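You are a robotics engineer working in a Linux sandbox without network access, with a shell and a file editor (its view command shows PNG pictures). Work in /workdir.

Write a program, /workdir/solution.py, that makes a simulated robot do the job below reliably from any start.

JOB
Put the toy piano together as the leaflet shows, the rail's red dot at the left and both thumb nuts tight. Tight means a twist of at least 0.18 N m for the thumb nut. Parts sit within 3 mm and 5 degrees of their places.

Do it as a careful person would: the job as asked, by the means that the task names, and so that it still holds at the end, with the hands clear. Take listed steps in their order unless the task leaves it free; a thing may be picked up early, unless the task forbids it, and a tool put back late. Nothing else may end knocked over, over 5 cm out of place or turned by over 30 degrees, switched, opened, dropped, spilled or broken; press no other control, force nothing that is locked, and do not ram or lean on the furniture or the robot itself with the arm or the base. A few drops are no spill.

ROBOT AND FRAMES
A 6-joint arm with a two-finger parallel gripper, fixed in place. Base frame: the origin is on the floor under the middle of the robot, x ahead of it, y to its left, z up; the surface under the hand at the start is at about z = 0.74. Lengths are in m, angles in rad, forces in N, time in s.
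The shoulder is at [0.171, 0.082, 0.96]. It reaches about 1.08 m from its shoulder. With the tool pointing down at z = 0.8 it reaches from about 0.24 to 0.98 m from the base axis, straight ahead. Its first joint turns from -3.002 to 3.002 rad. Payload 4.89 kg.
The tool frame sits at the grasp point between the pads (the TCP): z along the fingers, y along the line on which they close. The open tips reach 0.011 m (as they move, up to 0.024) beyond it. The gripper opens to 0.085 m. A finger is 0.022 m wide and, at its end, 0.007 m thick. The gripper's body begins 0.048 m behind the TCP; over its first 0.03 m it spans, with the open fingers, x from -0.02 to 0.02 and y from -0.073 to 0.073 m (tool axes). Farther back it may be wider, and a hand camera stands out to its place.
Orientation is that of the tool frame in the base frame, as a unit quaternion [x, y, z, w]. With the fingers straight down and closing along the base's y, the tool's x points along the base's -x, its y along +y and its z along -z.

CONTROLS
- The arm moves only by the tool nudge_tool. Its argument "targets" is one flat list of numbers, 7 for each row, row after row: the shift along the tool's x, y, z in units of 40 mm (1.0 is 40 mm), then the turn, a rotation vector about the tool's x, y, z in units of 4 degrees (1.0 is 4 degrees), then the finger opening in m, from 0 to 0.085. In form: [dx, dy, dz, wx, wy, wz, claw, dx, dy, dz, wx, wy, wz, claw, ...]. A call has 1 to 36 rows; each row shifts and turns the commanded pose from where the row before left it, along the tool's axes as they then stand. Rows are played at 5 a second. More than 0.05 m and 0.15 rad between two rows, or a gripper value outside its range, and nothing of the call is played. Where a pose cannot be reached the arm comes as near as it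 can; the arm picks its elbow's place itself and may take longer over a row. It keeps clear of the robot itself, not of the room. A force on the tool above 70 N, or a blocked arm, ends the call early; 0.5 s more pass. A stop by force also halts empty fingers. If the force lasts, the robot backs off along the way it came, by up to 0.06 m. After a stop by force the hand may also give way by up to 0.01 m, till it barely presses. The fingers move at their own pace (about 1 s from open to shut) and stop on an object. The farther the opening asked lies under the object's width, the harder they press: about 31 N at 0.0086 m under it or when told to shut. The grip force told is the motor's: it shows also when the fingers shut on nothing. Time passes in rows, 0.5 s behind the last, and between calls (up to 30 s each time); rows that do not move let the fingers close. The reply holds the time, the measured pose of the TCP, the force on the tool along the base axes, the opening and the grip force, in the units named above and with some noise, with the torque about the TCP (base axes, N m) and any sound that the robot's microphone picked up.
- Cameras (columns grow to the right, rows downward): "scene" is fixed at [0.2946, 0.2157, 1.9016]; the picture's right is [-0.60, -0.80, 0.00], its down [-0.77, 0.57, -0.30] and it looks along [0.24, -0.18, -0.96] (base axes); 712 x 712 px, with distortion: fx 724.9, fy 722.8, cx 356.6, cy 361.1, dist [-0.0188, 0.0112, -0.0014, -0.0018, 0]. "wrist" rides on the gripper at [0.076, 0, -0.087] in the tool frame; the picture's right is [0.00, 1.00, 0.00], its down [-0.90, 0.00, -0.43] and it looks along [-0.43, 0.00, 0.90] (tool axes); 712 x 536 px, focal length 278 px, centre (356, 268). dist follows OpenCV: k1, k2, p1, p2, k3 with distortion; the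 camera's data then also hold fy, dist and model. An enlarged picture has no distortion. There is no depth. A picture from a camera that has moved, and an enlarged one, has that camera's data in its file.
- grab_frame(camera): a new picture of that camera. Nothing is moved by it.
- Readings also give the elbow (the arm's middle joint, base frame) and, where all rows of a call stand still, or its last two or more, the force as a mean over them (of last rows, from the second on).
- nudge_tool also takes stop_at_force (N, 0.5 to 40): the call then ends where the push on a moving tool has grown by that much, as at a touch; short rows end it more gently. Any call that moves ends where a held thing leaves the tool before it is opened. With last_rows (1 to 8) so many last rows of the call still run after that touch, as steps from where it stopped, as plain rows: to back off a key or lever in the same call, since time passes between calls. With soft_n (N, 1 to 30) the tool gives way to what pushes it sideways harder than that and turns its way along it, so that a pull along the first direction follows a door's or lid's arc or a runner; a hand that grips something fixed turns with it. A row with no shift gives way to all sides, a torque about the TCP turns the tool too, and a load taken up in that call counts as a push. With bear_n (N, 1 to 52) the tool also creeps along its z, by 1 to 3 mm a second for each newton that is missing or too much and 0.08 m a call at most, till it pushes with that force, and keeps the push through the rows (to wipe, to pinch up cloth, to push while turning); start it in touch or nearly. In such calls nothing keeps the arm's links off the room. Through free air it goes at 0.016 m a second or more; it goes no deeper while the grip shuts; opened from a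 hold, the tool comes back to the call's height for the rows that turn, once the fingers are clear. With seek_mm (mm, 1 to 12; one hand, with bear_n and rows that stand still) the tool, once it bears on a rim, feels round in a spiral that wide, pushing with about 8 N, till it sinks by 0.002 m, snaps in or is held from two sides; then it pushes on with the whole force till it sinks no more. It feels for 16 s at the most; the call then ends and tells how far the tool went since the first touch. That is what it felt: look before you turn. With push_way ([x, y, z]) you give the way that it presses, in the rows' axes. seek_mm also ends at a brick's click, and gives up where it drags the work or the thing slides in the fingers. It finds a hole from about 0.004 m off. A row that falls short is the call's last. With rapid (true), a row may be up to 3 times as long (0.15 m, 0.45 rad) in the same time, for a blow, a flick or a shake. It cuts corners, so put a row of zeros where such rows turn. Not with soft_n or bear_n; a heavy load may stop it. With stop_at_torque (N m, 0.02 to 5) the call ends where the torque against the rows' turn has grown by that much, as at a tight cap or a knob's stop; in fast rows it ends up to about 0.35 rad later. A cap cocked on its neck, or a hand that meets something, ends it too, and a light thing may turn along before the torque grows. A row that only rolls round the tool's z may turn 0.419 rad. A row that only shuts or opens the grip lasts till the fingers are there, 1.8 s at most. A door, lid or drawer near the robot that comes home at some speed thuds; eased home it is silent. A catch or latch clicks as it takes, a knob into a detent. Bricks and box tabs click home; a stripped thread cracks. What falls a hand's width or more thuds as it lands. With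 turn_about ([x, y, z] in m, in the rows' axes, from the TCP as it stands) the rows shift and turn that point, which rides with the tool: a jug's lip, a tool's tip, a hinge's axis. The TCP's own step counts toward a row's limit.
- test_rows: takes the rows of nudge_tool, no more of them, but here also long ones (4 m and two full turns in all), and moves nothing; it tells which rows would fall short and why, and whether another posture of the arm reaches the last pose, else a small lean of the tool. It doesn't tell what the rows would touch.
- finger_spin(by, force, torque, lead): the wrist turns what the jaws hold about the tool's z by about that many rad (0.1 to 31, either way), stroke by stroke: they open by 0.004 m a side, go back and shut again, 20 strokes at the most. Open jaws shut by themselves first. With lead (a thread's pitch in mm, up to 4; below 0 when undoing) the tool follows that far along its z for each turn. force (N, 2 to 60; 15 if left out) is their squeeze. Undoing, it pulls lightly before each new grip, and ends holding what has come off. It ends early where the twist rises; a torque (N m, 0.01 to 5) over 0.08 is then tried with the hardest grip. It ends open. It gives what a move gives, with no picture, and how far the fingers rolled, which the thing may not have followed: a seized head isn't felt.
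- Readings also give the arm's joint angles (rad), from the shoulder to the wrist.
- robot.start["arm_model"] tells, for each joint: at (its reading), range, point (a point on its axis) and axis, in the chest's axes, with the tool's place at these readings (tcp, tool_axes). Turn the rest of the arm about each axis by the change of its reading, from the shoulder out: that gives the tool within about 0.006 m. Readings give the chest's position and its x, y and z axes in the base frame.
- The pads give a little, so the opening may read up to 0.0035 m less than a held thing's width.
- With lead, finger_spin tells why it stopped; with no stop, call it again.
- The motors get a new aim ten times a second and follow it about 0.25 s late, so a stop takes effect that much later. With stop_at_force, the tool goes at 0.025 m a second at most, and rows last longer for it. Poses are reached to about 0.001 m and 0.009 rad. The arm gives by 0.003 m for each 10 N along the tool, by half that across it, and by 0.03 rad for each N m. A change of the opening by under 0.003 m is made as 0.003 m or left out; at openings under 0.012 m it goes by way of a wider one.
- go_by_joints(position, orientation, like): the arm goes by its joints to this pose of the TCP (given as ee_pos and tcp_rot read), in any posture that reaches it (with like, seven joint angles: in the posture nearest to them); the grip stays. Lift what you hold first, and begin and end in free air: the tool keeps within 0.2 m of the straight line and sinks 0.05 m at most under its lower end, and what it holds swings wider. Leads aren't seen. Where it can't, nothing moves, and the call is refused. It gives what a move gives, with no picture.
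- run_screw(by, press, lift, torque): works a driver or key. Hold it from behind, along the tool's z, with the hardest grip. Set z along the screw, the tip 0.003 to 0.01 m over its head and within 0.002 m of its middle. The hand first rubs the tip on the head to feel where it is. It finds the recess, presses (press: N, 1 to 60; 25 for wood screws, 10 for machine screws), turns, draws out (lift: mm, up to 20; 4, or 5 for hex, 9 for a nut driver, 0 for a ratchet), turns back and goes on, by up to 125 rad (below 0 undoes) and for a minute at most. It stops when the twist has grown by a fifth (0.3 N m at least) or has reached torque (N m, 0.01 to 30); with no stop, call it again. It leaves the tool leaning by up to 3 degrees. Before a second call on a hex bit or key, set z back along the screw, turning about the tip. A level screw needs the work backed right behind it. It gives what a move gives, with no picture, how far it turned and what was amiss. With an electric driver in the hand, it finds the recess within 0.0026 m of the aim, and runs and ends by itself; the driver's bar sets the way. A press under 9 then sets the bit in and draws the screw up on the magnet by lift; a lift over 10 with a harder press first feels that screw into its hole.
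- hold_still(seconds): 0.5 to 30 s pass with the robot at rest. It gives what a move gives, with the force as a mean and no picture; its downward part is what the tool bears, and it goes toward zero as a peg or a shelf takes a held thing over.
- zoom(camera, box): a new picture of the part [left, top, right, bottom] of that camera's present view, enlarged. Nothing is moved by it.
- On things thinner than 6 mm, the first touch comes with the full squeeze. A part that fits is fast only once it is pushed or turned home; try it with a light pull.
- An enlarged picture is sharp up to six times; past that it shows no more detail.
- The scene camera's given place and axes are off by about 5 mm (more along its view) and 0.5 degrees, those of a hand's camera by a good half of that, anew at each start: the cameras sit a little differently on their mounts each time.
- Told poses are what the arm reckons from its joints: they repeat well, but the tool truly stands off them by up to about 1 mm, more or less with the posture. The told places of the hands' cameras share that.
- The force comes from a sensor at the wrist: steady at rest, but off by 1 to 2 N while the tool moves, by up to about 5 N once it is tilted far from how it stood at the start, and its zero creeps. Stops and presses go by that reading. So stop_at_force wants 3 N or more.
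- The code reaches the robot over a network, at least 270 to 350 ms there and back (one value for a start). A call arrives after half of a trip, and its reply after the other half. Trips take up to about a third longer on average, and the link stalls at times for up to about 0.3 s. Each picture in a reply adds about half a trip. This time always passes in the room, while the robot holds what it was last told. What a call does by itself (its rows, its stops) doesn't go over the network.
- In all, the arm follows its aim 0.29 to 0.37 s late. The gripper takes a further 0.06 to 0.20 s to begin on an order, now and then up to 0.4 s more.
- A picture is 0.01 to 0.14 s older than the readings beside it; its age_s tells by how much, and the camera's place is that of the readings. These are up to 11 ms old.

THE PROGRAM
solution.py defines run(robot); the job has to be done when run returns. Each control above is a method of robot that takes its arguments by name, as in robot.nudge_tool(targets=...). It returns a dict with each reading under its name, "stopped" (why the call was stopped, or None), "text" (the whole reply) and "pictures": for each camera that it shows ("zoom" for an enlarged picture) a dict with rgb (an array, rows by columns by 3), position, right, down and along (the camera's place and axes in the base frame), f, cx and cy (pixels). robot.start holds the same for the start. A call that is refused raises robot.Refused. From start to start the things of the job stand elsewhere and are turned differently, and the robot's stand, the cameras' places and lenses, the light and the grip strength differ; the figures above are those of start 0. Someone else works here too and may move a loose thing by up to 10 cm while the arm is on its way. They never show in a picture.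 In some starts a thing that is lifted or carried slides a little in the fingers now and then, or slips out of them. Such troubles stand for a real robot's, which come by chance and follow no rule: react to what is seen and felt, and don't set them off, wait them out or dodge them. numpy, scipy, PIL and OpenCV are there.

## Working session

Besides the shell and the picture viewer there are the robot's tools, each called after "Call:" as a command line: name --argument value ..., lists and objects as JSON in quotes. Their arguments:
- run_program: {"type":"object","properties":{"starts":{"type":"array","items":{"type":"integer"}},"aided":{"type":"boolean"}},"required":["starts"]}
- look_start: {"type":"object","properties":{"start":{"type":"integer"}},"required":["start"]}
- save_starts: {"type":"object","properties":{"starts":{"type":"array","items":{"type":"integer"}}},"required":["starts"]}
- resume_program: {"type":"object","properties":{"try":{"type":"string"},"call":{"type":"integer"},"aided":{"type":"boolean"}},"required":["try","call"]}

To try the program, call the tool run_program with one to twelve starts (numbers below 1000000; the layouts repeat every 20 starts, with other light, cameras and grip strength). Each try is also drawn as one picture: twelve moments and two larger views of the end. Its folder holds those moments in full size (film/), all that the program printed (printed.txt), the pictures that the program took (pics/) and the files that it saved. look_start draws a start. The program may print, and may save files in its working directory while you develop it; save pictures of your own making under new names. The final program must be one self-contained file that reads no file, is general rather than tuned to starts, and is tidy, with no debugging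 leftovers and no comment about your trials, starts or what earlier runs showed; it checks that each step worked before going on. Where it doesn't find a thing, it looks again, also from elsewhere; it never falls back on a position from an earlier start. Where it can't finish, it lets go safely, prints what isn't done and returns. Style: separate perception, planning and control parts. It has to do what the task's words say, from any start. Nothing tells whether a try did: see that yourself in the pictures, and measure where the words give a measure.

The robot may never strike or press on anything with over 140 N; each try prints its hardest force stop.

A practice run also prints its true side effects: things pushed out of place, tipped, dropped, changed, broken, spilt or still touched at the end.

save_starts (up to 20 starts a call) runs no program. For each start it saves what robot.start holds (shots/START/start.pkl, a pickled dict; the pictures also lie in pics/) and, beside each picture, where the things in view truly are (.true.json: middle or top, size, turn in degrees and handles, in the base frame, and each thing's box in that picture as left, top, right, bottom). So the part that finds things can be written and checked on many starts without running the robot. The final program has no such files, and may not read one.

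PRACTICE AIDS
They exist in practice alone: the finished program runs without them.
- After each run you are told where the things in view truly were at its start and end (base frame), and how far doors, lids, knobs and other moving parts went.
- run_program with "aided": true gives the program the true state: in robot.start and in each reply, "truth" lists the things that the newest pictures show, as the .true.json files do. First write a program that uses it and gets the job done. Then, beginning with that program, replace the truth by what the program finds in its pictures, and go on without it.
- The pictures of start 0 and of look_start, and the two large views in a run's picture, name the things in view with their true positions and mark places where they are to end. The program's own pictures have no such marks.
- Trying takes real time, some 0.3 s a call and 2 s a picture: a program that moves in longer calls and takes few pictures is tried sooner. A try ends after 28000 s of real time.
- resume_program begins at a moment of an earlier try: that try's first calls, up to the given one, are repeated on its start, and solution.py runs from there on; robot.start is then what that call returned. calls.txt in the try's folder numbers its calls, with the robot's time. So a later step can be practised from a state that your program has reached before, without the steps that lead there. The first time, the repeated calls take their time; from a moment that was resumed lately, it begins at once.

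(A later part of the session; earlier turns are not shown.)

Call:
run_program --starts '[500,501,502,503,504,505,506,507,508,509,510,511]'

```text
start 500: the program ran to its end; ended at 1174 s after 509 calls; force stops 0; side effects: none; picture: runs/042_start500/film.png
truly, at the start (base frame, m): toy piano case middle [0.629, 0.025, 0.819], turned -90.0 degrees; right-notched piano key middle [0.565, -0.194, 0.757], turned -88.0 degrees; twin-notched piano key middle [0.563, 0.19, 0.757], turned -92.0 degrees; left-notched piano key middle [0.562, 0.348, 0.757], turned -88.0 degrees; right-notched piano key middle [0.563, 0.243, 0.757], turned -92.0 degrees; twin-notched piano key middle [0.566, -0.3, 0.757], turned -88.0 degrees; twin-notched piano key middle [0.562, 0.296, 0.757], turned -92.0 degrees; left-notched piano key middle [0.565, -0.141, 0.757], turned -88.0 degrees; plain piano key middle [0.565, -0.246, 0.757], turned -92.0 degrees; sharp piano key middle [0.395, 0.413, 0.754], turned 124.0 degrees; sharp piano key middle [0.588, 0.41, 0.763], turned 94.0 degrees; sharp piano key middle [0.562, 0.471, 0.763], turned -89.0 degrees; sharp piano key middle [0.389, -0.266, 0.754], turned -145.0 degrees; sharp piano key middle [0.531, -0.4, 0.763], turned -77.0 degrees; key rail middle [0.689, -0.303, 0.756], turned -84.0 degrees; music rest middle [0.678, 0.265, 0.787], turned -90.0 degrees
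truly, at the end (base frame, m): toy piano case middle [0.628, 0.026, 0.819], turned -90.0 degrees; right-notched piano key middle [0.593, 0.037, 0.773], turned -90.0 degrees; twin-notched piano key middle [0.593, 0.084, 0.773], turned -90.0 degrees; left-notched piano key middle [0.593, -0.033, 0.773], turned -90.0 degrees; right-notched piano key middle [0.593, 0.108, 0.773], turned -90.0 degrees; twin-notched piano key middle [0.593, -0.01, 0.773], turned -90.0 degrees; twin-notched piano key middle [0.593, 0.014, 0.773], turned -90.0 degrees; left-notched piano key middle [0.593, 0.061, 0.773], turned -90.0 degrees; plain piano key middle [0.593, -0.057, 0.773], turned -90.0 degrees; sharp piano key middle [0.615, -0.021, 0.779], turned -90.0 degrees; sharp piano key middle [0.615, 0.096, 0.779], turned -89.0 degrees; sharp piano key middle [0.615, 0.072, 0.779], turned -90.0 degrees; sharp piano key middle [0.615, 0.026, 0.779], turned -90.0 degrees; sharp piano key middle [0.615, 0.002, 0.779], turned -90.0 degrees; key rail middle [0.641, 0.026, 0.79], turned -90.0 degrees; music rest middle [0.702, 0.026, 0.915], turned -90.0 degrees
Setback (white key 4): the right-notched key has been moved
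Setback (music rest): the part slipped out of the fingers
The piano is put together.

start 501: the program ran to its end; ended at 1228 s after 535 calls; force stops 0; side effects: none; picture: runs/042_start501/film.png
truly, at the start (base frame, m): toy piano case middle [0.498, -0.526, 0.819], turned -135.0 degrees; right-notched piano key middle [0.299, -0.618, 0.757], turned 63.0 degrees; twin-notched piano key middle [0.569, -0.363, 0.757], turned -137.0 degrees; left-notched piano key middle [0.681, -0.251, 0.757], turned -133.0 degrees; right-notched piano key middle [0.607, -0.325, 0.757], turned -137.0 degrees; twin-notched piano key middle [0.113, -0.564, 0.748], turned -62.0 degrees; twin-notched piano key middle [0.644, -0.288, 0.757], turned -137.0 degrees; left-notched piano key middle [0.344, -0.585, 0.757], turned 45.0 degrees; plain piano key middle [0.261, -0.671, 0.757], turned -137.0 degrees; sharp piano key middle [0.758, -0.199, 0.763], turned -125.0 degrees; sharp piano key middle [0.584, -0.164, 0.754], turned -18.0 degrees; sharp piano key middle [0.659, -0.08, 0.754], turned 148.0 degrees; sharp piano key middle [0.237, -0.734, 0.763], turned -13.0 degrees; sharp piano key middle [0.169, -0.815, 0.763], turned 49.0 degrees; key rail middle [0.333, -0.756, 0.756], turned -135.0 degrees; music rest middle [0.703, -0.391, 0.787], turned -135.0 degrees
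truly, at the end (base frame, m): toy piano case middle [0.498, -0.526, 0.819], turned -135.0 degrees; right-notched piano key middle [0.481, -0.493, 0.773], turned -135.0 degrees; twin-notched piano key middle [0.514, -0.46, 0.773], turned -135.0 degrees; left-notched piano key middle [0.431, -0.543, 0.773], turned -135.0 degrees; right-notched piano key middle [0.531, -0.443, 0.773], turned -135.0 degrees; twin-notched piano key middle [0.448, -0.526, 0.773], turned -135.0 degrees; twin-notched piano key middle [0.465, -0.509, 0.773], turned -135.0 degrees; left-notched piano key middle [0.498, -0.476, 0.773], turned -136.0 degrees; plain piano key middle [0.415, -0.559, 0.773], turned -135.0 degrees; sharp piano key middle [0.522, -0.484, 0.779], turned -135.0 degrees; sharp piano key middle [0.539, -0.466, 0.779], turned -135.0 degrees; sharp piano key middle [0.455, -0.55, 0.779], turned -135.0 degrees; sharp piano key middle [0.488, -0.517, 0.779], turned -135.0 degrees; sharp piano key middle [0.472, -0.533, 0.779], turned -135.0 degrees; key rail middle [0.507, -0.535, 0.79], turned -135.0 degrees; music rest middle [0.55, -0.578, 0.915], turned -135.0 degrees
Setback (white key 8): the plain key has been moved
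Setback (music rest): the music rest isn't home
The piano is put together.

start 502: the program ran to its end; ended at 1118 s after 469 calls; force stops 0; side effects: none; picture: runs/042_start502/film.png
truly, at the start (base frame, m): toy piano case middle [0.463, -0.491, 0.819], turned -135.0 degrees; right-notched piano key middle [0.262, -0.599, 0.757], turned -133.0 degrees; twin-notched piano key middle [0.534, -0.328, 0.757], turned -137.0 degrees; left-notched piano key middle [0.645, -0.216, 0.757], turned -133.0 degrees; right-notched piano key middle [0.571, -0.29, 0.757], turned -137.0 degrees; twin-notched piano key middle [0.174, -0.713, 0.757], turned -60.0 degrees; twin-notched piano key middle [0.609, -0.253, 0.757], turned -137.0 degrees; left-notched piano key middle [0.3, -0.562, 0.757], turned -133.0 degrees; plain piano key middle [0.226, -0.636, 0.757], turned -137.0 degrees; sharp piano key middle [0.651, -0.148, 0.763], turned 41.0 degrees; sharp piano key middle [0.75, -0.191, 0.763], turned -61.0 degrees; sharp piano key middle [0.548, -0.112, 0.754], turned 175.0 degrees; sharp piano key middle [0.099, -0.571, 0.754], turned 157.0 degrees; sharp piano key middle [0.102, -0.683, 0.763], turned 177.0 degrees; key rail middle [0.297, -0.721, 0.756], turned -135.0 degrees; music rest middle [0.668, -0.356, 0.787], turned -135.0 degrees
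truly, at the end (base frame, m): toy piano case middle [0.462, -0.49, 0.819], turned -135.0 degrees; right-notched piano key middle [0.445, -0.457, 0.773], turned -135.0 degrees; twin-notched piano key middle [0.479, -0.424, 0.773], turned -135.0 degrees; left-notched piano key middle [0.396, -0.507, 0.773], turned -135.0 degrees; right-notched piano key middle [0.495, -0.407, 0.773], turned -135.0 degrees; twin-notched piano key middle [0.412, -0.49, 0.773], turned -135.0 degrees; twin-notched piano key middle [0.429, -0.474, 0.773], turned -135.0 degrees; left-notched piano key middle [0.462, -0.44, 0.773], turned -135.0 degrees; plain piano key middle [0.379, -0.524, 0.773], turned -135.0 degrees; sharp piano key middle [0.502, -0.432, 0.779], turned -135.0 degrees; sharp piano key middle [0.42, -0.515, 0.779], turned -135.0 degrees; sharp piano key middle [0.486, -0.448, 0.779], turned -135.0 degrees; sharp piano key middle [0.453, -0.481, 0.779], turned -135.0 degrees; sharp piano key middle [0.436, -0.498, 0.779], turned -135.0 degrees; key rail middle [0.471, -0.5, 0.79], turned -135.0 degrees; music rest middle [0.515, -0.542, 0.915], turned -135.0 degrees
The piano is put together.

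start 503: the program ran to its end; ended at 1490 s after 606 calls; force stops 0; side effects: none; picture: runs/042_start503/film.png
truly, at the start (base frame, m): toy piano case middle [0.624, 0.08, 0.819], turned -90.0 degrees; right-notched piano key middle [0.559, -0.138, 0.757], turned -88.0 degrees; twin-notched piano key middle [0.496, 0.238, 0.758], turned -85.0 degrees; left-notched piano key middle [0.559, 0.404, 0.757], turned -88.0 degrees; right-notched piano key middle [0.559, 0.299, 0.757], turned -92.0 degrees; twin-notched piano key middle [0.559, -0.244, 0.757], turned -88.0 degrees; twin-notched piano key middle [0.559, 0.352, 0.757], turned -92.0 degrees; left-notched piano key middle [0.559, -0.085, 0.757], turned -88.0 degrees; plain piano key middle [0.487, -0.342, 0.757], turned -97.0 degrees; sharp piano key middle [0.415, 0.507, 0.754], turned -161.0 degrees; sharp piano key middle [0.642, 0.539, 0.763], turned 44.0 degrees; sharp piano key middle [0.597, 0.469, 0.763], turned 117.0 degrees; sharp piano key middle [0.376, -0.197, 0.754], turned -175.0 degrees; sharp piano key middle [0.582, -0.362, 0.763], turned 164.0 degrees; key rail middle [0.67, -0.2, 0.756], turned -90.0 degrees; music rest middle [0.674, 0.32, 0.787], turned -90.0 degrees
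truly, at the end (base frame, m): toy piano case middle [0.624, 0.08, 0.819], turned -90.0 degrees; right-notched piano key middle [0.588, 0.092, 0.773], turned -90.0 degrees; twin-notched piano key middle [0.588, 0.045, 0.773], turned -90.0 degrees; left-notched piano key middle [0.588, 0.022, 0.773], turned -90.0 degrees; right-notched piano key middle [0.589, 0.163, 0.773], turned -90.0 degrees; twin-notched piano key middle [0.588, 0.069, 0.773], turned -90.0 degrees; twin-notched piano key middle [0.589, 0.139, 0.773], turned -90.0 degrees; left-notched piano key middle [0.589, 0.116, 0.773], turned -90.0 degrees; plain piano key middle [0.588, -0.002, 0.773], turned -90.0 degrees; sharp piano key middle [0.61, 0.034, 0.779], turned -90.0 degrees; sharp piano key middle [0.611, 0.151, 0.779], turned -90.0 degrees; sharp piano key middle [0.61, 0.057, 0.779], turned -90.0 degrees; sharp piano key middle [0.611, 0.128, 0.779], turned -90.0 degrees; sharp piano key middle [0.61, 0.08, 0.779], turned -90.0 degrees; key rail middle [0.637, 0.08, 0.79], turned -91.0 degrees; music rest middle [0.698, 0.08, 0.915], turned -90.0 degrees
Setback (white key 2): the part slipped out of the fingers
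Setback (white key 7): the part slipped out of the fingers
Setback (white key 7): the part slipped out of the fingers
Setback (white key 7): the part slipped out of the fingers
The piano is put together.

start 504: the program ran to its end; ended at 1570 s after 714 calls; force stops 0; side effects: none; picture: runs/042_start504/film.png
truly, at the start (base frame, m): toy piano case middle [0.533, -0.491, 0.819], turned -135.0 degrees; right-notched piano key middle [0.333, -0.599, 0.757], turned -133.0 degrees; twin-notched piano key middle [0.604, -0.327, 0.757], turned -137.0 degrees; left-notched piano key middle [0.555, -0.157, 0.748], turned 104.0 degrees; right-notched piano key middle [0.642, -0.29, 0.757], turned -137.0 degrees; twin-notched piano key middle [0.258, -0.674, 0.757], turned -133.0 degrees; twin-notched piano key middle [0.679, -0.252, 0.757], turned -137.0 degrees; left-notched piano key middle [0.37, -0.562, 0.757], turned -133.0 degrees; plain piano key middle [0.296, -0.636, 0.757], turned -137.0 degrees; sharp piano key middle [0.853, -0.189, 0.763], turned 173.0 degrees; sharp piano key middle [0.775, -0.157, 0.763], turned -136.0 degrees; sharp piano key middle [0.643, -0.089, 0.754], turned -63.0 degrees; sharp piano key middle [0.177, -0.548, 0.754], turned 107.0 degrees; sharp piano key middle [0.142, -0.685, 0.762], turned 38.0 degrees; key rail middle [0.355, -0.737, 0.756], turned 34.0 degrees; music rest middle [0.738, -0.356, 0.787], turned -135.0 degrees
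truly, at the end (base frame, m): toy piano case middle [0.533, -0.489, 0.819], turned -135.0 degrees; right-notched piano key middle [0.516, -0.456, 0.773], turned -135.0 degrees; twin-notched piano key middle [0.549, -0.423, 0.773], turned -135.0 degrees; left-notched piano key middle [0.466, -0.506, 0.773], turned -135.0 degrees; right-notched piano key middle [0.566, -0.407, 0.773], turned -135.0 degrees; twin-notched piano key middle [0.483, -0.489, 0.773], turned -135.0 degrees; twin-notched piano key middle [0.499, -0.473, 0.773], turned -135.0 degrees; left-notched piano key middle [0.532, -0.44, 0.773], turned -135.0 degrees; plain piano key middle [0.45, -0.523, 0.773], turned -135.0 degrees; sharp piano key middle [0.49, -0.514, 0.779], turned -135.0 degrees; sharp piano key middle [0.574, -0.43, 0.779], turned -135.0 degrees; sharp piano key middle [0.556, -0.447, 0.779], turned -135.0 degrees; sharp piano key middle [0.524, -0.481, 0.779], turned -135.0 degrees; sharp piano key middle [0.507, -0.497, 0.779], turned -135.0 degrees; key rail middle [0.542, -0.498, 0.79], turned -134.0 degrees; music rest middle [0.585, -0.542, 0.915], turned -135.0 degrees
Setback (white key 1): the part slipped out of the fingers
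Setback (white key 4): the part slipped out of the fingers
Setback (sharp key 2): the part slipped out of the fingers
Setback (left thumb nut): the part slipped out of the fingers
Setback (right thumb nut): the part slipped out of the fingers
The piano is put together.

start 505: the program ran to its end; ended at 1078 s after 462 calls; force stops 0; side effects: none; picture: runs/042_start505/film.png
truly, at the start (base frame, m): toy piano case middle [0.629, 0.08, 0.819], turned -90.0 degrees; right-notched piano key middle [0.534, -0.144, 0.757], turned -102.0 degrees; twin-notched piano key middle [0.563, 0.245, 0.757], turned -92.0 degrees; left-notched piano key middle [0.537, 0.39, 0.757], turned -90.0 degrees; right-notched piano key middle [0.562, 0.298, 0.757], turned -92.0 degrees; twin-notched piano key middle [0.566, -0.245, 0.757], turned -88.0 degrees; twin-notched piano key middle [0.562, 0.351, 0.757], turned -92.0 degrees; left-notched piano key middle [0.565, -0.086, 0.757], turned -88.0 degrees; plain piano key middle [0.545, -0.368, 0.757], turned 0.0 degrees; sharp piano key middle [0.448, 0.477, 0.754], turned -83.0 degrees; sharp piano key middle [0.616, 0.467, 0.763], turned -1.0 degrees; sharp piano key middle [0.547, 0.498, 0.763], turned -20.0 degrees; sharp piano key middle [0.399, -0.269, 0.754], turned 151.0 degrees; sharp piano key middle [0.601, -0.358, 0.763], turned 157.0 degrees; key rail middle [0.705, -0.233, 0.756], turned -74.0 degrees; music rest middle [0.677, 0.32, 0.787], turned -90.0 degrees
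truly, at the end (base frame, m): toy piano case middle [0.627, 0.081, 0.819], turned -90.0 degrees; right-notched piano key middle [0.592, 0.092, 0.773], turned -90.0 degrees; twin-notched piano key middle [0.592, 0.139, 0.773], turned -89.0 degrees; left-notched piano key middle [0.593, 0.022, 0.773], turned -90.0 degrees; right-notched piano key middle [0.592, 0.163, 0.773], turned -90.0 degrees; twin-notched piano key middle [0.592, 0.069, 0.773], turned -90.0 degrees; twin-notched piano key middle [0.593, 0.045, 0.773], turned -90.0 degrees; left-notched piano key middle [0.593, 0.116, 0.773], turned -90.0 degrees; plain piano key middle [0.593, -0.002, 0.773], turned -90.0 degrees; sharp piano key middle [0.615, 0.033, 0.779], turned -90.0 degrees; sharp piano key middle [0.615, 0.151, 0.779], turned -90.0 degrees; sharp piano key middle [0.615, 0.127, 0.779], turned -90.0 degrees; sharp piano key middle [0.615, 0.081, 0.779], turned -90.0 degrees; sharp piano key middle [0.615, 0.057, 0.779], turned -90.0 degrees; key rail middle [0.64, 0.081, 0.79], turned -90.0 degrees; music rest middle [0.701, 0.081, 0.915], turned -90.0 degrees
The piano is put together.

start 506: the program ran to its end; ended at 1236 s after 557 calls; force stops 0; side effects: none; picture: runs/042_start506/film.png
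truly, at the start (base frame, m): toy piano case middle [0.427, -0.526, 0.819], turned -135.0 degrees; right-notched piano key middle [0.227, -0.635, 0.757], turned -133.0 degrees; twin-notched piano key middle [0.498, -0.363, 0.757], turned -137.0 degrees; left-notched piano key middle [0.61, -0.251, 0.757], turned -133.0 degrees; right-notched piano key middle [0.536, -0.325, 0.757], turned -137.0 degrees; twin-notched piano key middle [0.152, -0.71, 0.757], turned -133.0 degrees; twin-notched piano key middle [0.573, -0.288, 0.757], turned -137.0 degrees; left-notched piano key middle [0.264, -0.597, 0.757], turned -133.0 degrees; plain piano key middle [0.029, -0.757, 0.757], turned 46.0 degrees; sharp piano key middle [0.642, -0.22, 0.763], turned -134.0 degrees; sharp piano key middle [0.495, -0.151, 0.754], turned -167.0 degrees; sharp piano key middle [0.712, -0.223, 0.763], turned 11.0 degrees; sharp piano key middle [0.008, -0.595, 0.754], turned 3.0 degrees; sharp piano key middle [0.125, -0.606, 0.759], turned 37.0 degrees; key rail middle [0.262, -0.756, 0.756], turned -135.0 degrees; music rest middle [0.632, -0.391, 0.787], turned -135.0 degrees
truly, at the end (base frame, m): toy piano case middle [0.427, -0.525, 0.819], turned -135.0 degrees; right-notched piano key middle [0.411, -0.492, 0.773], turned -135.0 degrees; twin-notched piano key middle [0.444, -0.459, 0.773], turned -135.0 degrees; left-notched piano key middle [0.361, -0.542, 0.773], turned -135.0 degrees; right-notched piano key middle [0.46, -0.442, 0.773], turned -135.0 degrees; twin-notched piano key middle [0.377, -0.525, 0.773], turned -135.0 degrees; twin-notched piano key middle [0.394, -0.509, 0.773], turned -135.0 degrees; left-notched piano key middle [0.427, -0.475, 0.773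], turned -135.0 degrees; plain piano key middle [0.345, -0.559, 0.773], turned -135.0 degrees; sharp piano key middle [0.468, -0.466, 0.779], turned -135.0 degrees; sharp piano key middle [0.451, -0.483, 0.779], turned -135.0 degrees; sharp piano key middle [0.385, -0.55, 0.779], turned -135.0 degrees; sharp piano key middle [0.402, -0.533, 0.779], turned -135.0 degrees; sharp piano key middle [0.418, -0.516, 0.779], turned -135.0 degrees; key rail middle [0.436, -0.534, 0.79], turned -135.0 degrees; music rest middle [0.48, -0.578, 0.915], turned -135.0 degrees
The piano is put together.

start 507: the program ran to its end; ended at 1216 s after 528 calls; force stops 0; side effects: none; picture: runs/042_start507/film.png
truly, at the start (base frame, m): toy piano case middle [0.604, -0.49, 0.819], turned -135.0 degrees; right-notched piano key middle [0.369, -0.543, 0.757], turned 51.0 degrees; twin-notched piano key middle [0.675, -0.327, 0.757], turned -137.0 degrees; left-notched piano key middle [0.787, -0.216, 0.757], turned -133.0 degrees; right-notched piano key middle [0.713, -0.29, 0.757], turned -137.0 degrees; twin-notched piano key middle [0.329, -0.674, 0.757], turned -133.0 degrees; twin-notched piano key middle [0.688, -0.194, 0.755], turned -126.0 degrees; left-notched piano key middle [0.292, -0.796, 0.757], turned 116.0 degrees; plain piano key middle [0.367, -0.636, 0.757], turned -137.0 degrees; sharp piano key middle [0.818, -0.184, 0.763], turned -134.0 degrees; sharp piano key middle [0.786, -0.1, 0.745], turned -56.0 degrees; sharp piano key middle [0.917, -0.182, 0.763], turned 121.0 degrees; sharp piano key middle [0.252, -0.524, 0.754], turned -28.0 degrees; sharp piano key middle [0.216, -0.698, 0.763], turned -15.0 degrees; key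 rail middle [0.45, -0.749, 0.756], turned -141.0 degrees; music rest middle [0.809, -0.356, 0.787], turned -135.0 degrees
truly, at the end (base frame, m): toy piano case middle [0.604, -0.489, 0.819], turned -135.0 degrees; right-notched piano key middle [0.587, -0.456, 0.773], turned -135.0 degrees; twin-notched piano key middle [0.621, -0.423, 0.773], turned -135.0 degrees; left-notched piano key middle [0.604, -0.439, 0.773], turned -135.0 degrees; right-notched piano key middle [0.638, -0.407, 0.773], turned -135.0 degrees; twin-notched piano key middle [0.554, -0.489, 0.773], turned -135.0 degrees; twin-notched piano key middle [0.571, -0.472, 0.773], turned -135.0 degrees; left-notched piano key middle [0.537, -0.506, 0.773], turned -135.0 degrees; plain piano key middle [0.521, -0.522, 0.773], turned -135.0 degrees; sharp piano key middle [0.645, -0.43, 0.779], turned -135.0 degrees; sharp piano key middle [0.562, -0.513, 0.779], turned -136.0 degrees; sharp piano key middle [0.578, -0.496, 0.779], turned -135.0 degrees; sharp piano key middle [0.629, -0.447, 0.779], turned -135.0 degrees; sharp piano key middle [0.595, -0.48, 0.779], turned -135.0 degrees; key rail middle [0.613, -0.497, 0.79], turned -135.0 degrees; music rest middle [0.656, -0.541, 0.915], turned -135.0 degrees
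The piano is put together.

start 508: the program ran to its end; ended at 69 s after 36 calls; force stops 0; side effects: none; picture: runs/042_start508/film.png
truly, at the start (base frame, m): toy piano case middle [0.463, -0.561, 0.819], turned -135.0 degrees; right-notched piano key middle [0.332, -0.466, 0.75], turned 40.0 degrees; twin-notched piano key middle [0.52, -0.406, 0.757], turned -138.0 degrees; left-notched piano key middle [0.643, -0.283, 0.757], turned 36.0 degrees; right-notched piano key middle [0.655, -0.4, 0.757], turned 134.0 degrees; twin-notched piano key middle [0.187, -0.745, 0.757], turned -133.0 degrees; twin-notched piano key middle [0.609, -0.323, 0.757], turned -137.0 degrees; left-notched piano key middle [0.3, -0.628, 0.757], turned 37.0 degrees; plain piano key middle [0.226, -0.707, 0.757], turned -137.0 degrees; sharp piano key middle [0.729, -0.317, 0.763], turned -49.0 degrees; sharp piano key middle [0.704, -0.228, 0.763], turned -136.0 degrees; sharp piano key middle [0.781, -0.2, 0.745], turned 68.0 degrees; sharp piano key middle [0.158, -0.832, 0.763], turned 170.0 degrees; sharp piano key middle [0.068, -0.758, 0.762], turned 28.0 degrees; key rail middle [0.26, -0.866, 0.756], turned -127.0 degrees; music rest middle [0.668, -0.427, 0.787], turned -135.0 degrees
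truly, at the end (base frame, m): toy piano case middle [0.463, -0.561, 0.819], turned -135.0 degrees; right-notched piano key middle [0.332, -0.466, 0.75], turned 40.0 degrees; twin-notched piano key middle [0.52, -0.406, 0.757], turned -138.0 degrees; left-notched piano key middle [0.643, -0.283, 0.757], turned 36.0 degrees; right-notched piano key middle [0.655, -0.4, 0.757], turned 134.0 degrees; twin-notched piano key middle [0.187, -0.745, 0.757], turned -133.0 degrees; twin-notched piano key middle [0.609, -0.323, 0.757], turned -137.0 degrees; left-notched piano key middle [0.3, -0.628, 0.757], turned 37.0 degrees; plain piano key middle [0.226, -0.707, 0.757], turned -137.0 degrees; sharp piano key middle [0.729, -0.317, 0.763], turned -49.0 degrees; sharp piano key middle [0.704, -0.228, 0.763], turned -136.0 degrees; sharp piano key middle [0.781, -0.2, 0.745], turned 68.0 degrees; sharp piano key middle [0.158, -0.832, 0.763], turned 170.0 degrees; sharp piano key middle [0.068, -0.758, 0.762], turned 28.0 degrees; key rail middle [0.26, -0.866, 0.756], turned -127.0 degrees; music rest middle [0.668, -0.427, 0.787], turned -135.0 degrees
Setback (looking round): zero-size array to reduction operation maximum which has no identity
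Setback (looking round): zero-size array to reduction operation maximum which has no identity
Setback (looking round): zero-size array to reduction operation maximum which has no identity
Setback (drawing back): zero-size array to reduction operation maximum which has no identity
Setback (drawing back): zero-size array to reduction operation maximum which has no identity
Setback (drawing back): zero-size array to reduction operation maximum which has no identity
Not done: white key 1, white key 2, white key 3, white key 4, white key 5, white key 6, white key 7, white key 8, sharp key 1, sharp key 2, sharp key 3, sharp key 4, sharp key 5, rail, left thumb nut, right thumb nut, music rest

start 509: the program ran to its end; ended at 1482 s after 676 calls; force stops 0; side effects: none; picture: runs/042_start509/film.png
truly, at the start (base frame, m): toy piano case middle [0.498, -0.526, 0.819], turned -135.0 degrees; right-notched piano key middle [0.298, -0.635, 0.757], turned -133.0 degrees; twin-notched piano key middle [0.569, -0.363, 0.757], turned -137.0 degrees; left-notched piano key middle [0.681, -0.251, 0.757], turned -133.0 degrees; right-notched piano key middle [0.607, -0.325, 0.757], turned -137.0 degrees; twin-notched piano key middle [0.167, -0.826, 0.757], turned -132.0 degrees; twin-notched piano key middle [0.656, -0.295, 0.757], turned -138.0 degrees; left-notched piano key middle [0.301, -0.56, 0.757], turned -145.0 degrees; plain piano key middle [0.261, -0.671, 0.757], turned -137.0 degrees; sharp piano key middle [0.688, -0.207, 0.763], turned -141.0 degrees; sharp piano key middle [0.549, -0.198, 0.754], turned -84.0 degrees; sharp piano key middle [0.768, -0.164, 0.763], turned -134.0 degrees; sharp piano key middle [0.248, -0.735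, 0.763], turned 43.0 degrees; sharp piano key middle [0.116, -0.582, 0.754], turned -38.0 degrees; key rail middle [0.333, -0.756, 0.756], turned -135.0 degrees; music rest middle [0.703, -0.391, 0.787], turned -135.0 degrees
truly, at the end (base frame, m): toy piano case middle [0.499, -0.525, 0.819], turned -135.0 degrees; right-notched piano key middle [0.483, -0.492, 0.773], turned -135.0 degrees; twin-notched piano key middle [0.515, -0.459, 0.773], turned -135.0 degrees; left-notched piano key middle [0.432, -0.542, 0.773], turned -135.0 degrees; right-notched piano key middle [0.532, -0.442, 0.773], turned -135.0 degrees; twin-notched piano key middle [0.466, -0.508, 0.773], turned -135.0 degrees; twin-notched piano key middle [0.449, -0.525, 0.773], turned -135.0 degrees; left-notched piano key middle [0.499, -0.476, 0.773], turned -135.0 degrees; plain piano key middle [0.416, -0.558, 0.773], turned -135.0 degrees; sharp piano key middle [0.523, -0.483, 0.779], turned -135.0 degrees; sharp piano key middle [0.54, -0.466, 0.779], turned -135.0 degrees; sharp piano key middle [0.456, -0.549, 0.779], turned -135.0 degrees; sharp piano key middle [0.49, -0.516, 0.779], turned -135.0 degrees; sharp piano key middle [0.474, -0.532, 0.779], turned -135.0 degrees; key rail middle [0.509, -0.534, 0.79], turned -135.0 degrees; music rest middle [0.551, -0.578, 0.915], turned -135.0 degrees
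Setback (white key 5): the part slipped out of the fingers
Setback (sharp key 3): the part slipped out of the fingers
The piano is put together.

start 510: the program ran to its end; ended at 1231 s after 530 calls; force stops 0; side effects: none; picture: runs/042_start510/film.png
truly, at the start (base frame, m): toy piano case middle [0.624, -0.07, 0.819], turned -90.0 degrees; right-notched piano key middle [0.559, -0.288, 0.757], turned -88.0 degrees; twin-notched piano key middle [0.559, 0.096, 0.757], turned -92.0 degrees; left-notched piano key middle [0.559, 0.254, 0.757], turned -88.0 degrees; right-notched piano key middle [0.559, 0.148, 0.757], turned -92.0 degrees; twin-notched piano key middle [0.559, -0.394, 0.757], turned -88.0 degrees; twin-notched piano key middle [0.559, 0.202, 0.757], turned -92.0 degrees; left-notched piano key middle [0.559, -0.235, 0.757], turned -88.0 degrees; plain piano key middle [0.559, -0.34, 0.757], turned -92.0 degrees; sharp piano key middle [0.589, 0.336, 0.763], turned -117.0 degrees; sharp piano key middle [0.433, 0.277, 0.754], turned -176.0 degrees; sharp piano key middle [0.459, 0.359, 0.759], turned 119.0 degrees; sharp piano key middle [0.445, -0.432, 0.754], turned 100.0 degrees; sharp piano key middle [0.504, -0.502, 0.763], turned -56.0 degrees; key rail middle [0.67, -0.35, 0.756], turned -90.0 degrees; music rest middle [0.674, 0.17, 0.787], turned -90.0 degrees
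truly, at the end (base frame, m): toy piano case middle [0.624, -0.07, 0.819], turned -90.0 degrees; right-notched piano key middle [0.589, -0.058, 0.773], turned -91.0 degrees; twin-notched piano key middle [0.589, -0.105, 0.773], turned -90.0 degrees; left-notched piano key middle [0.589, -0.128, 0.773], turned -90.0 degrees; right-notched piano key middle [0.589, 0.013, 0.773], turned -90.0 degrees; twin-notched piano key middle [0.589, -0.082, 0.773], turned -90.0 degrees; twin-notched piano key middle [0.589, -0.011, 0.773], turned -90.0 degrees; left-notched piano key middle [0.589, -0.035, 0.773], turned -90.0 degrees; plain piano key middle [0.588, -0.152, 0.773], turned -90.0 degrees; sharp piano key middle [0.611, -0.023, 0.779], turned -90.0 degrees; sharp piano key middle [0.611, 0.001, 0.779], turned -90.0 degrees; sharp piano key middle [0.611, -0.117, 0.779], turned -90.0 degrees; sharp piano key middle [0.612, -0.07, 0.779], turned -90.0 degrees; sharp piano key middle [0.611, -0.093, 0.779], turned -91.0 degrees; key rail middle [0.637, -0.069, 0.79], turned -90.0 degrees; music rest middle [0.698, -0.07, 0.915], turned -90.0 degrees
Setback (white key 2): the twin-notched key has been moved
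Setback (white key 4): the part slipped out of the fingers
Setback (white key 8): the part slipped out of the fingers
The piano is put together.

start 511: the program ran to its end; ended at 1319 s after 588 calls; force stops 0; side effects: none; picture: runs/042_start511/film.png
truly, at the start (base frame, m): toy piano case middle [0.774, -0.07, 0.819], turned -90.0 degrees; right-notched piano key middle [0.709, -0.288, 0.757], turned -88.0 degrees; twin-notched piano key middle [0.709, 0.096, 0.757], turned -92.0 degrees; left-notched piano key middle [0.709, 0.254, 0.757], turned -88.0 degrees; right-notched piano key middle [0.69, 0.14, 0.757], turned -93.0 degrees; twin-notched piano key middle [0.562, -0.356, 0.748], turned 177.0 degrees; twin-notched piano key middle [0.709, 0.202, 0.757], turned -92.0 degrees; left-notched piano key middle [0.709, -0.235, 0.757], turned -88.0 degrees; plain piano key middle [0.709, -0.34, 0.757], turned -92.0 degrees; sharp piano key middle [0.571, 0.241, 0.754], turned 17.0 degrees; sharp piano key middle [0.709, 0.337, 0.763], turned -91.0 degrees; sharp piano key middle [0.709, 0.376, 0.763], turned -89.0 degrees; sharp piano key middle [0.692, -0.412, 0.763], turned 24.0 degrees; sharp piano key middle [0.709, -0.482, 0.763], turned -89.0 degrees; key rail middle [0.82, -0.35, 0.756], turned -90.0 degrees; music rest middle [0.824, 0.17, 0.787], turned -90.0 degrees
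truly, at the end (base frame, m): toy piano case middle [0.773, -0.069, 0.819], turned -90.0 degrees; right-notched piano key middle [0.738, -0.057, 0.773], turned -90.0 degrees; twin-notched piano key middle [0.738, -0.01, 0.773], turned -90.0 degrees; left-notched piano key middle [0.738, -0.127, 0.773], turned -90.0 degrees; right-notched piano key middle [0.739, 0.014, 0.773], turned -90.0 degrees; twin-notched piano key middle [0.738, -0.104, 0.773], turned -90.0 degrees; twin-notched piano key middle [0.738, -0.08, 0.773], turned -90.0 degrees; left-notched piano key middle [0.738, -0.033, 0.773], turned -91.0 degrees; plain piano key middle [0.737, -0.151, 0.773], turned -90.0 degrees; sharp piano key middle [0.761, 0.002, 0.779], turned -90.0 degrees; sharp piano key middle [0.76, -0.022, 0.779], turned -90.0 degrees; sharp piano key middle [0.76, -0.116, 0.779], turned -90.0 degrees; sharp piano key middle [0.761, -0.069, 0.779], turned -90.0 degrees; sharp piano key middle [0.76, -0.092, 0.779], turned -90.0 degrees; key rail middle [0.786, -0.069, 0.79], turned -90.0 degrees; music rest middle [0.847, -0.069, 0.915], turned -90.0 degrees
Setback (sharp key 1): the part slipped out of the fingers
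The piano is put together.
```

```bash
cd /workdir; cat runs/042_start508/printed.txt; cat runs/042_start508/calls.txt | tail -40; ls runs/042_start508 runs/042_start508/pics; cat dev/build.sh dev/resume.sh; cat dev/devtools.py
```

```text
Setback (looking round): zero-size array to reduction operation maximum which has no identity
Setback (looking round): zero-size array to reduction operation maximum which has no identity
Setback (looking round): zero-size array to reduction operation maximum which has no identity
Setback (drawing back): zero-size array to reduction operation maximum which has no identity
Setback (drawing back): zero-size array to reduction operation maximum which has no identity
Setback (drawing back): zero-size array to reduction operation maximum which has no identity
Not done: white key 1, white key 2, white key 3, white key 4, white key 5, white key 6, white key 7, white key 8, sharp key 1, sharp key 2, sharp key 3, sharp key 4, sharp key 5, rail, left thumb nut, right thumb nut, music rest
1 5.4 s nudge_tool
2 5.8 s grab_frame
3 11.3 s nudge_tool
4 11.6 s zoom
5 15.2 s nudge_tool
6 15.5 s zoom
7 19.0 s nudge_tool
8 19.4 s zoom
9 22.8 s nudge_tool
10 23.1 s zoom
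11 26.1 s nudge_tool
12 26.5 s zoom
13 32.6 s nudge_tool
14 33.0 s zoom
15 35.7 s nudge_tool
16 36.1 s zoom
17 38.9 s nudge_tool
18 39.2 s zoom
19 42.1 s nudge_tool
20 42.4 s zoom
21 45.2 s nudge_tool
22 45.6 s zoom
23 48.4 s nudge_tool
24 48.8 s zoom
25 52.6 s nudge_tool
26 53.0 s zoom
27 55.8 s nudge_tool
28 56.2 s zoom
29 58.4 s nudge_tool
30 58.8 s zoom
31 61.5 s nudge_tool
32 61.8 s zoom
33 65.3 s nudge_tool
34 65.6 s zoom
35 68.2 s nudge_tool
36 68.5 s zoom
runs/042_start508:
calls.txt
film
film.png
pics
printed.txt
solution.py

runs/042_start508/pics:
000_scene.json
000_scene.png
000_wrist.json
000_wrist.png
003_wrist.json
003_wrist.png
006_zoom.json
006_zoom.png
008_zoom.json
008_zoom.png
011_zoom.json
011_zoom.png
013_zoom.json
013_zoom.png
016_zoom.json
016_zoom.png
019_zoom.json
019_zoom.png
021_zoom.json
021_zoom.png
024_zoom.json
024_zoom.png
026_zoom.json
026_zoom.png
029_zoom.json
029_zoom.png
031_zoom.json
031_zoom.png
034_zoom.json
034_zoom.png
036_zoom.json
036_zoom.png
039_zoom.json
039_zoom.png
041_zoom.json
041_zoom.png
044_zoom.json
044_zoom.png
046_zoom.json
046_zoom.png
#!/bin/bash
# build.sh [extra files...] : concatenates sources into solution.py
cd /workdir/dev
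cat src/[a-f]*.py "$@" > ../solution.py
python3 -c "import ast;ast.parse(open('/workdir/solution.py').read())"
#!/bin/bash
# resume.sh TRY shot_CALL|state_N
f=/workdir/runs/$1/$2.pkl; echo $f > /workdir/dev/resume.txt; python3 -c "import pickle;print('$1 call',pickle.load(open('$f','rb'))['calls'])"

import pickle, os, faulthandler, traceback
faulthandler.dump_traceback_later(9000, exit=True)
np.set_printoptions(suppress=True, precision=1, linewidth=200)
def _fmt(a):
    if isinstance(a, np.ndarray): return '[' + ' '.join(f'{v:.1f}' if abs(a).max() > .5 else f'{v:.2f}' for v in a.ravel()) + ']'
    if isinstance(a, (float, np.floating)): return f'{a:.2f}'
    if isinstance(a, (tuple, list)): return ' '.join(map(_fmt, a))
    return str(a)
CALLS = [0]
def note(*a):
    with open('notes.txt', 'a') as f: f.write(f'{CALLS[0]} ' + _fmt(a) + '\n')
class Counting:
    def __init__(s, robot): s._r = robot; s.start = robot.start; s.Refused = robot.Refused
    def __getattr__(s, n):
        f = getattr(s._r, n)
        def g(**k):
            CALLS[0] += 1
            r = f(**k)
            if r.get('stopped'): note('   STOP', r['stopped'])
            s.last = r
            if 'sound' in r.get('text', ''): note('   SOUND', [l for l in r['text'].split('\n') if 'sound' in l])
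            if 'ee_pos' in r:
                t = np.array(k.get('targets', [0] * 7)).reshape(-1, 7)
                with open('trace.txt', 'a') as o: o.write(f'{CALLS[0]} {n} ' + _fmt((len(t), t[:, :3].sum(0) * 40, t[:, 3:6].sum(0) * 4, t[-1, 6] * 1000, '->', np.array(r['ee_pos']) * 1000, r['grip_width'] * 1000, np.array(r['force']), np.array(r['torque']), r['stopped'])) + str({a: b for a, b in k.items() if a != 'targets'}) + '\n')
                with open('texts.txt', 'a') as o: o.write(f'{CALLS[0]} ' + r['text'] + '\n')
            return r
        return g
def dump(c, name, prefix='state'):
    b = c.bench; P = lambda x: x and (x.kind, x.pose, x.worth)
    pickle.dump(dict(calls=CALLS[0], kin=c.router.kinematics.__dict__, lens=c.arm.lens.offset, offset=c.arm.offset, claw=c.arm.claw, hold=c.arm.hold, case=P(b.case), mat=P(b.mat), stand=P(b.stand), loose=[P(x) for x in b.loose], seated=b.seated, load=P(c.load), width=c.width,
       arm={k: getattr(c.arm, k) for k in ('tool', 'reading', 'joints', 'opening', 'force', 'torque', 'stopped')}), open(f'{prefix}_{name}.pkl', 'wb'))
def restore(robot, d):
    def B(t):
        if t is None: return None
        b = Body(t[0], t[1]); b.worth = t[2]; return b
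    c = Carrier.__new__(Carrier); k = Kinematics.__new__(Kinematics); k.__dict__.update(d['kin']); c.router = Router(k)
    a = c.arm = Arm.__new__(Arm); a.robot = robot; a.lens = Lens(); a.lens.offset = d['lens']; a.offset = d['offset']; a.claw = d['claw']; a.__dict__.update(d['arm'])
    b = c.bench = Bench(); b.case = B(d['case']); a.hold = d.get('hold'); b.mat = B(d['mat']); b.stand = B(d['stand']); b.loose = [B(x) for x in d['loose']]; [b.add_seated(*t) for t in d['seated']]; a.lead = np.eye(4); c.load = B(d['load']); c.width = d['width']; CALLS[0] = d['calls']
    return c

def resumed(robot):
    return restore(robot, pickle.load(open(open('/workdir/dev/resume.txt').read().strip(), 'rb')))

def job_of(c):
    j = Job.__new__(Job); j.carrier = c; j.arm, j.bench = c.arm, c.bench; j.scout = Scout(c); j.fitter = Fitter(c, j.scout); return j
_run = run
def run(robot):
    _run(Counting(robot))
_CARRIER = []
_ci = Carrier.__init__
def _carrier_init(self, robot): _ci(self, robot); _CARRIER.append(self)
Carrier.__init__ = _carrier_init
_ph = Arm.photograph
def _photograph(self, *a):
    v = _ph(self, *a)
    if _CARRIER and _CARRIER[0].bench.case: dump(_CARRIER[0], CALLS[0], 'shot')
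    return v
Arm.photograph = _photograph
```

View /workdir/runs/042_start508/film.png

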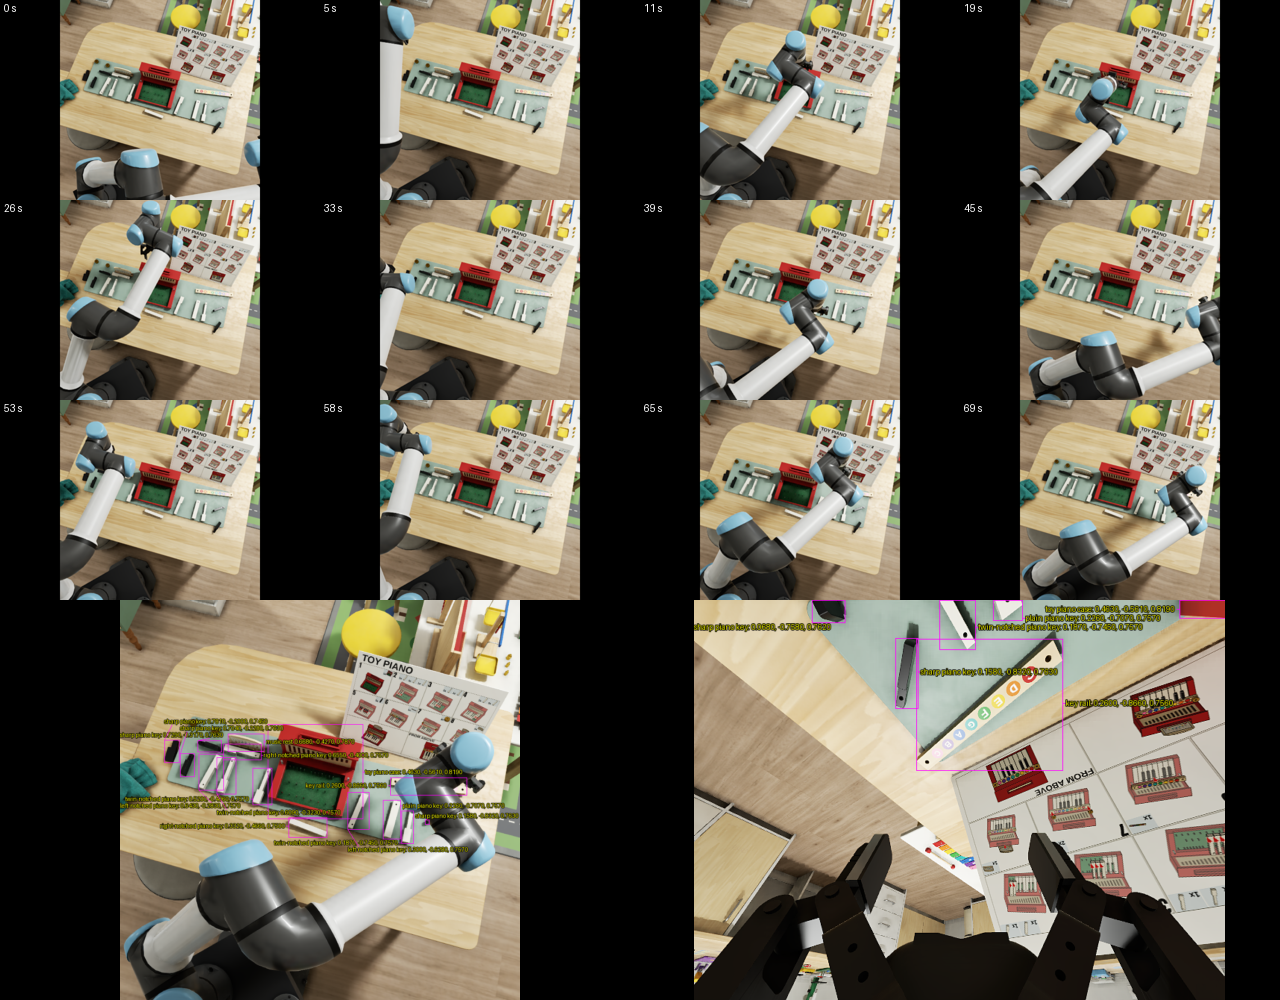

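```bash
cd /workdir; grep -n "\.max(\|\.min(\|np\.max\|np\.min(\|np\.ptp\|argmax\|argmin" solution.py
```

```text
109:        return (points @ self.planes[:, :3].T + self.planes[:, 3]).max(axis=-1)
125:        enters = np.where(slope < 0, crossing, 0).max(axis=1)
126:        leaves = np.where(slope > 0, crossing, 1).min(axis=1)
127:        return np.maximum(enters, 0) < np.minimum(leaves, 1)
141:        self.low, self.high = self.corners.min(axis=0), self.corners.max(axis=0)
174:        return np.min([solid.distance(points) for solid in self.solids], axis=0)
388:        return local[..., :2] / np.maximum(local[..., 2:], 1) * self.focal + self.centre
410:        low = np.maximum(pixels.min(axis=(0, 1)).astype(int) - margin, 0)
411:        high = pixels.max(axis=(0, 1)).astype(int) + margin
427:        blunt = (crease > 0.8) & (crease < 0.999) & (facing.min(axis=1) > 0)
428:        seen = (facing.max(axis=1) > 0.15) & ~blunt & (np.linalg.norm(across, axis=1) > 0.2)
461:        ridge = np.maximum(0, change[:, 3 * half:-3 * half] - beside)
481:        firmness = self.weights * weights.max(axis=1, initial=0) ** 2 / (2 * self.stride + 0.3) ** 2
532:    strengths = np.concatenate([trace.weights * trace.strength[:, middle].max(axis=1) for trace in traces])
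603:        return np.linalg.norm((self.points - point)[..., :2], axis=2).min() < self.cell
630:        while len(found) < count and scores.max() > 0:
631:            cell = np.unravel_index(scores.argmax(), scores.shape)
643:        on_top = (lying.shape.normals @ lying.pose[2, :3]).max(axis=1) > 0.99
644:        heights, reach = np.rint(points[:, 2] - points[:, 2].min()), int(lying.shape.radius / self.cell) + 1
661:            best = np.maximum(best, score)
678:            contrast = cv2.blur(turned, (long, wide)) - (around.max(axis=0) + around.mean(axis=0)) / 2
681:            best = np.maximum(best, contrast)
734:    middle = chart.points.reshape(-1, 3)[cv2.blur(coolness, tuple(size.astype(int))).argmax()]
821:        lifts.append((np.where(over, 0, -MAT_THICKNESS) - points[:, 2]).max())
822:    best = np.argmin(lifts)
858:    return one.kind == other.kind and np.abs(difference(one.pose, other.pose)).max() < tolerance
878:            shades = [np.median(view.colours(inside)[..., 1], axis=1).min() / np.percentile(view.rgb[..., 1], 75)
908:        arms = [np.linalg.norm(np.cross(corners, axis), axis=1).max() for axis in (X, Y, Z)]
944:    if found.worth < 0.55 or np.abs(difference(pads, found.pose @ inverse(held.pose) @ pads)).max() > 1.8:
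954:    return np.linalg.norm(body.middle - seat.middle) < 2.6 and np.abs(angles).max() < 4
1032:    return other.distance(cores).min() < -1 or clearance(one, [other], 1) < -3
1064:            np.maximum.at(most, pixels, votes)
1090:        match = np.maximum(0, (self.edges.flat[cells] * (ways[..., 0] - 1j * ways[..., 1]) ** 2).real) ** 2
1092:        return (match - 0.3 * np.clip(-1 - depths, 0, 3)).mean(axis=1) - 0.02 * np.maximum(0, depths.min(axis=1) - 2)
1112:        radii = np.linalg.norm(np.cross(points[:, None], np.eye(3)), axis=2).max(axis=0)
1115:            steps[1:, :3, 3] = random.normal(0, reach / 2, (39, 3)) * np.sqrt(radii.max() / radii)
1118:            best = score(rivals.reshape(-1, 4, 4)).reshape(len(poses), -1).argmax(axis=1)
1140:        lengthwise, reach = np.eye(3)[(best.shape.high - best.shape.low).argmax()], 0.65 * best.shape.radius
1191:            if np.abs(error).max() < 1e-3:
1199:            joints += change / max(1, np.abs(change).max() / 0.5)
1217:            least = min(least, other.shape.distance(points).min())
1265:        return all(obstacle.distance(points).min() > self.WRIST_RADIUS for obstacle in obstacles)
1341:    pixels = local[:, :2] / np.maximum(local[:, 2:], 1) * CAMERA_FOCAL + CAMERA_CENTRE
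1343:    low, high = np.clip([pixels.min(axis=0) - 18, pixels.max(axis=0) + 18], 0, whole)
1376:        return pose(self.play * aside - self.shy * Y + (height - carry(tilted, self.points)[:, 2].min()) * Z) @ tilted
1439:        foot = max(SHAPES["mat"].high[1], corners[corners[:, 0] > 0, 1].max()) + 5
1481:        left, right = tail[:, 0].min(), tail[:, 0].max()
1509:        if np.abs(ups @ closing).max() > 0.35:
1522:            steepness, aside = (ups @ -approach).min(), np.cross(closing, approach)
1527:            tips = tips[(tips @ ups.T - dip > (shape.corners @ ups.T).min(axis=0) + 2).all(axis=1)]
1530:            share, count = covered.mean(axis=1), np.maximum(covered.sum(axis=1), 1)
1535:            sections = np.floor((tips - shape.middle)[:, (high - low).argmax()] / 5 + 0.5)
1537:                best = np.where(sections == section, score, -np.inf).argmax()
1550:            if len(section) < 10 or np.ptp(section[:, 0]) < min(12, 0.6 * np.ptp(points[:, 0])):
1552:            tip, left, right = section[:, 2].max() - depth, section[:, 1].min(), section[:, 1].max()
1553:            if right - left - 1 < np.ptp(section[section[:, 2] > tip + 2.5, 1]) < FULL_OPENING - 8:
1592:        if any(np.abs(difference(tool, miss)).max() < 3 for miss in self.misses):
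1658:                spot.pose = raised(spot.pose, place[2] - spot.corners[:, 2].min())
1668:        if seat is None or seat.kind != spot.kind or np.abs(up).max() < 0.97:
1688:            ups = [unit(up * (np.arange(3) != (part.shape.high - part.shape.low).argmax()) + 1e-3), up]
1700:        top, deepest = np.r_[part.middle[:2], part.corners[:, 2].max()], min(0, clearance(part, obstacles, 1)) - 1.2
1808:            if self.stopped or np.abs(miss).max() > 6:
1810:        self.lead = step(miss / 2 * (np.abs(miss).max() < 1.5))
1817:        effort = np.maximum(np.linalg.norm(steps[:, :3], axis=1) / self.ROW_SHIFT,
1849:            if np.linalg.norm(errors, axis=1).max() < tolerance or not self.play([target]):
1957:        middle, facing = (points.min(axis=0) + points.max(axis=0)) / 2, heading(self.bench.case.pose[:3, 1])
2128:            same = min(alike(seen), key=lambda body: np.abs(difference(plan.body.pose, body.pose)[3:]).max())
2256:            if heights().min() < way.entry - 1:
2257:                arm.move(raised(arm.tool, way.entry + 1 - heights().min()), 0.3)
2268:            arm.move(raised(arm.tool, max(3, way.entry + 3 - heights().min())), 0.3)
```

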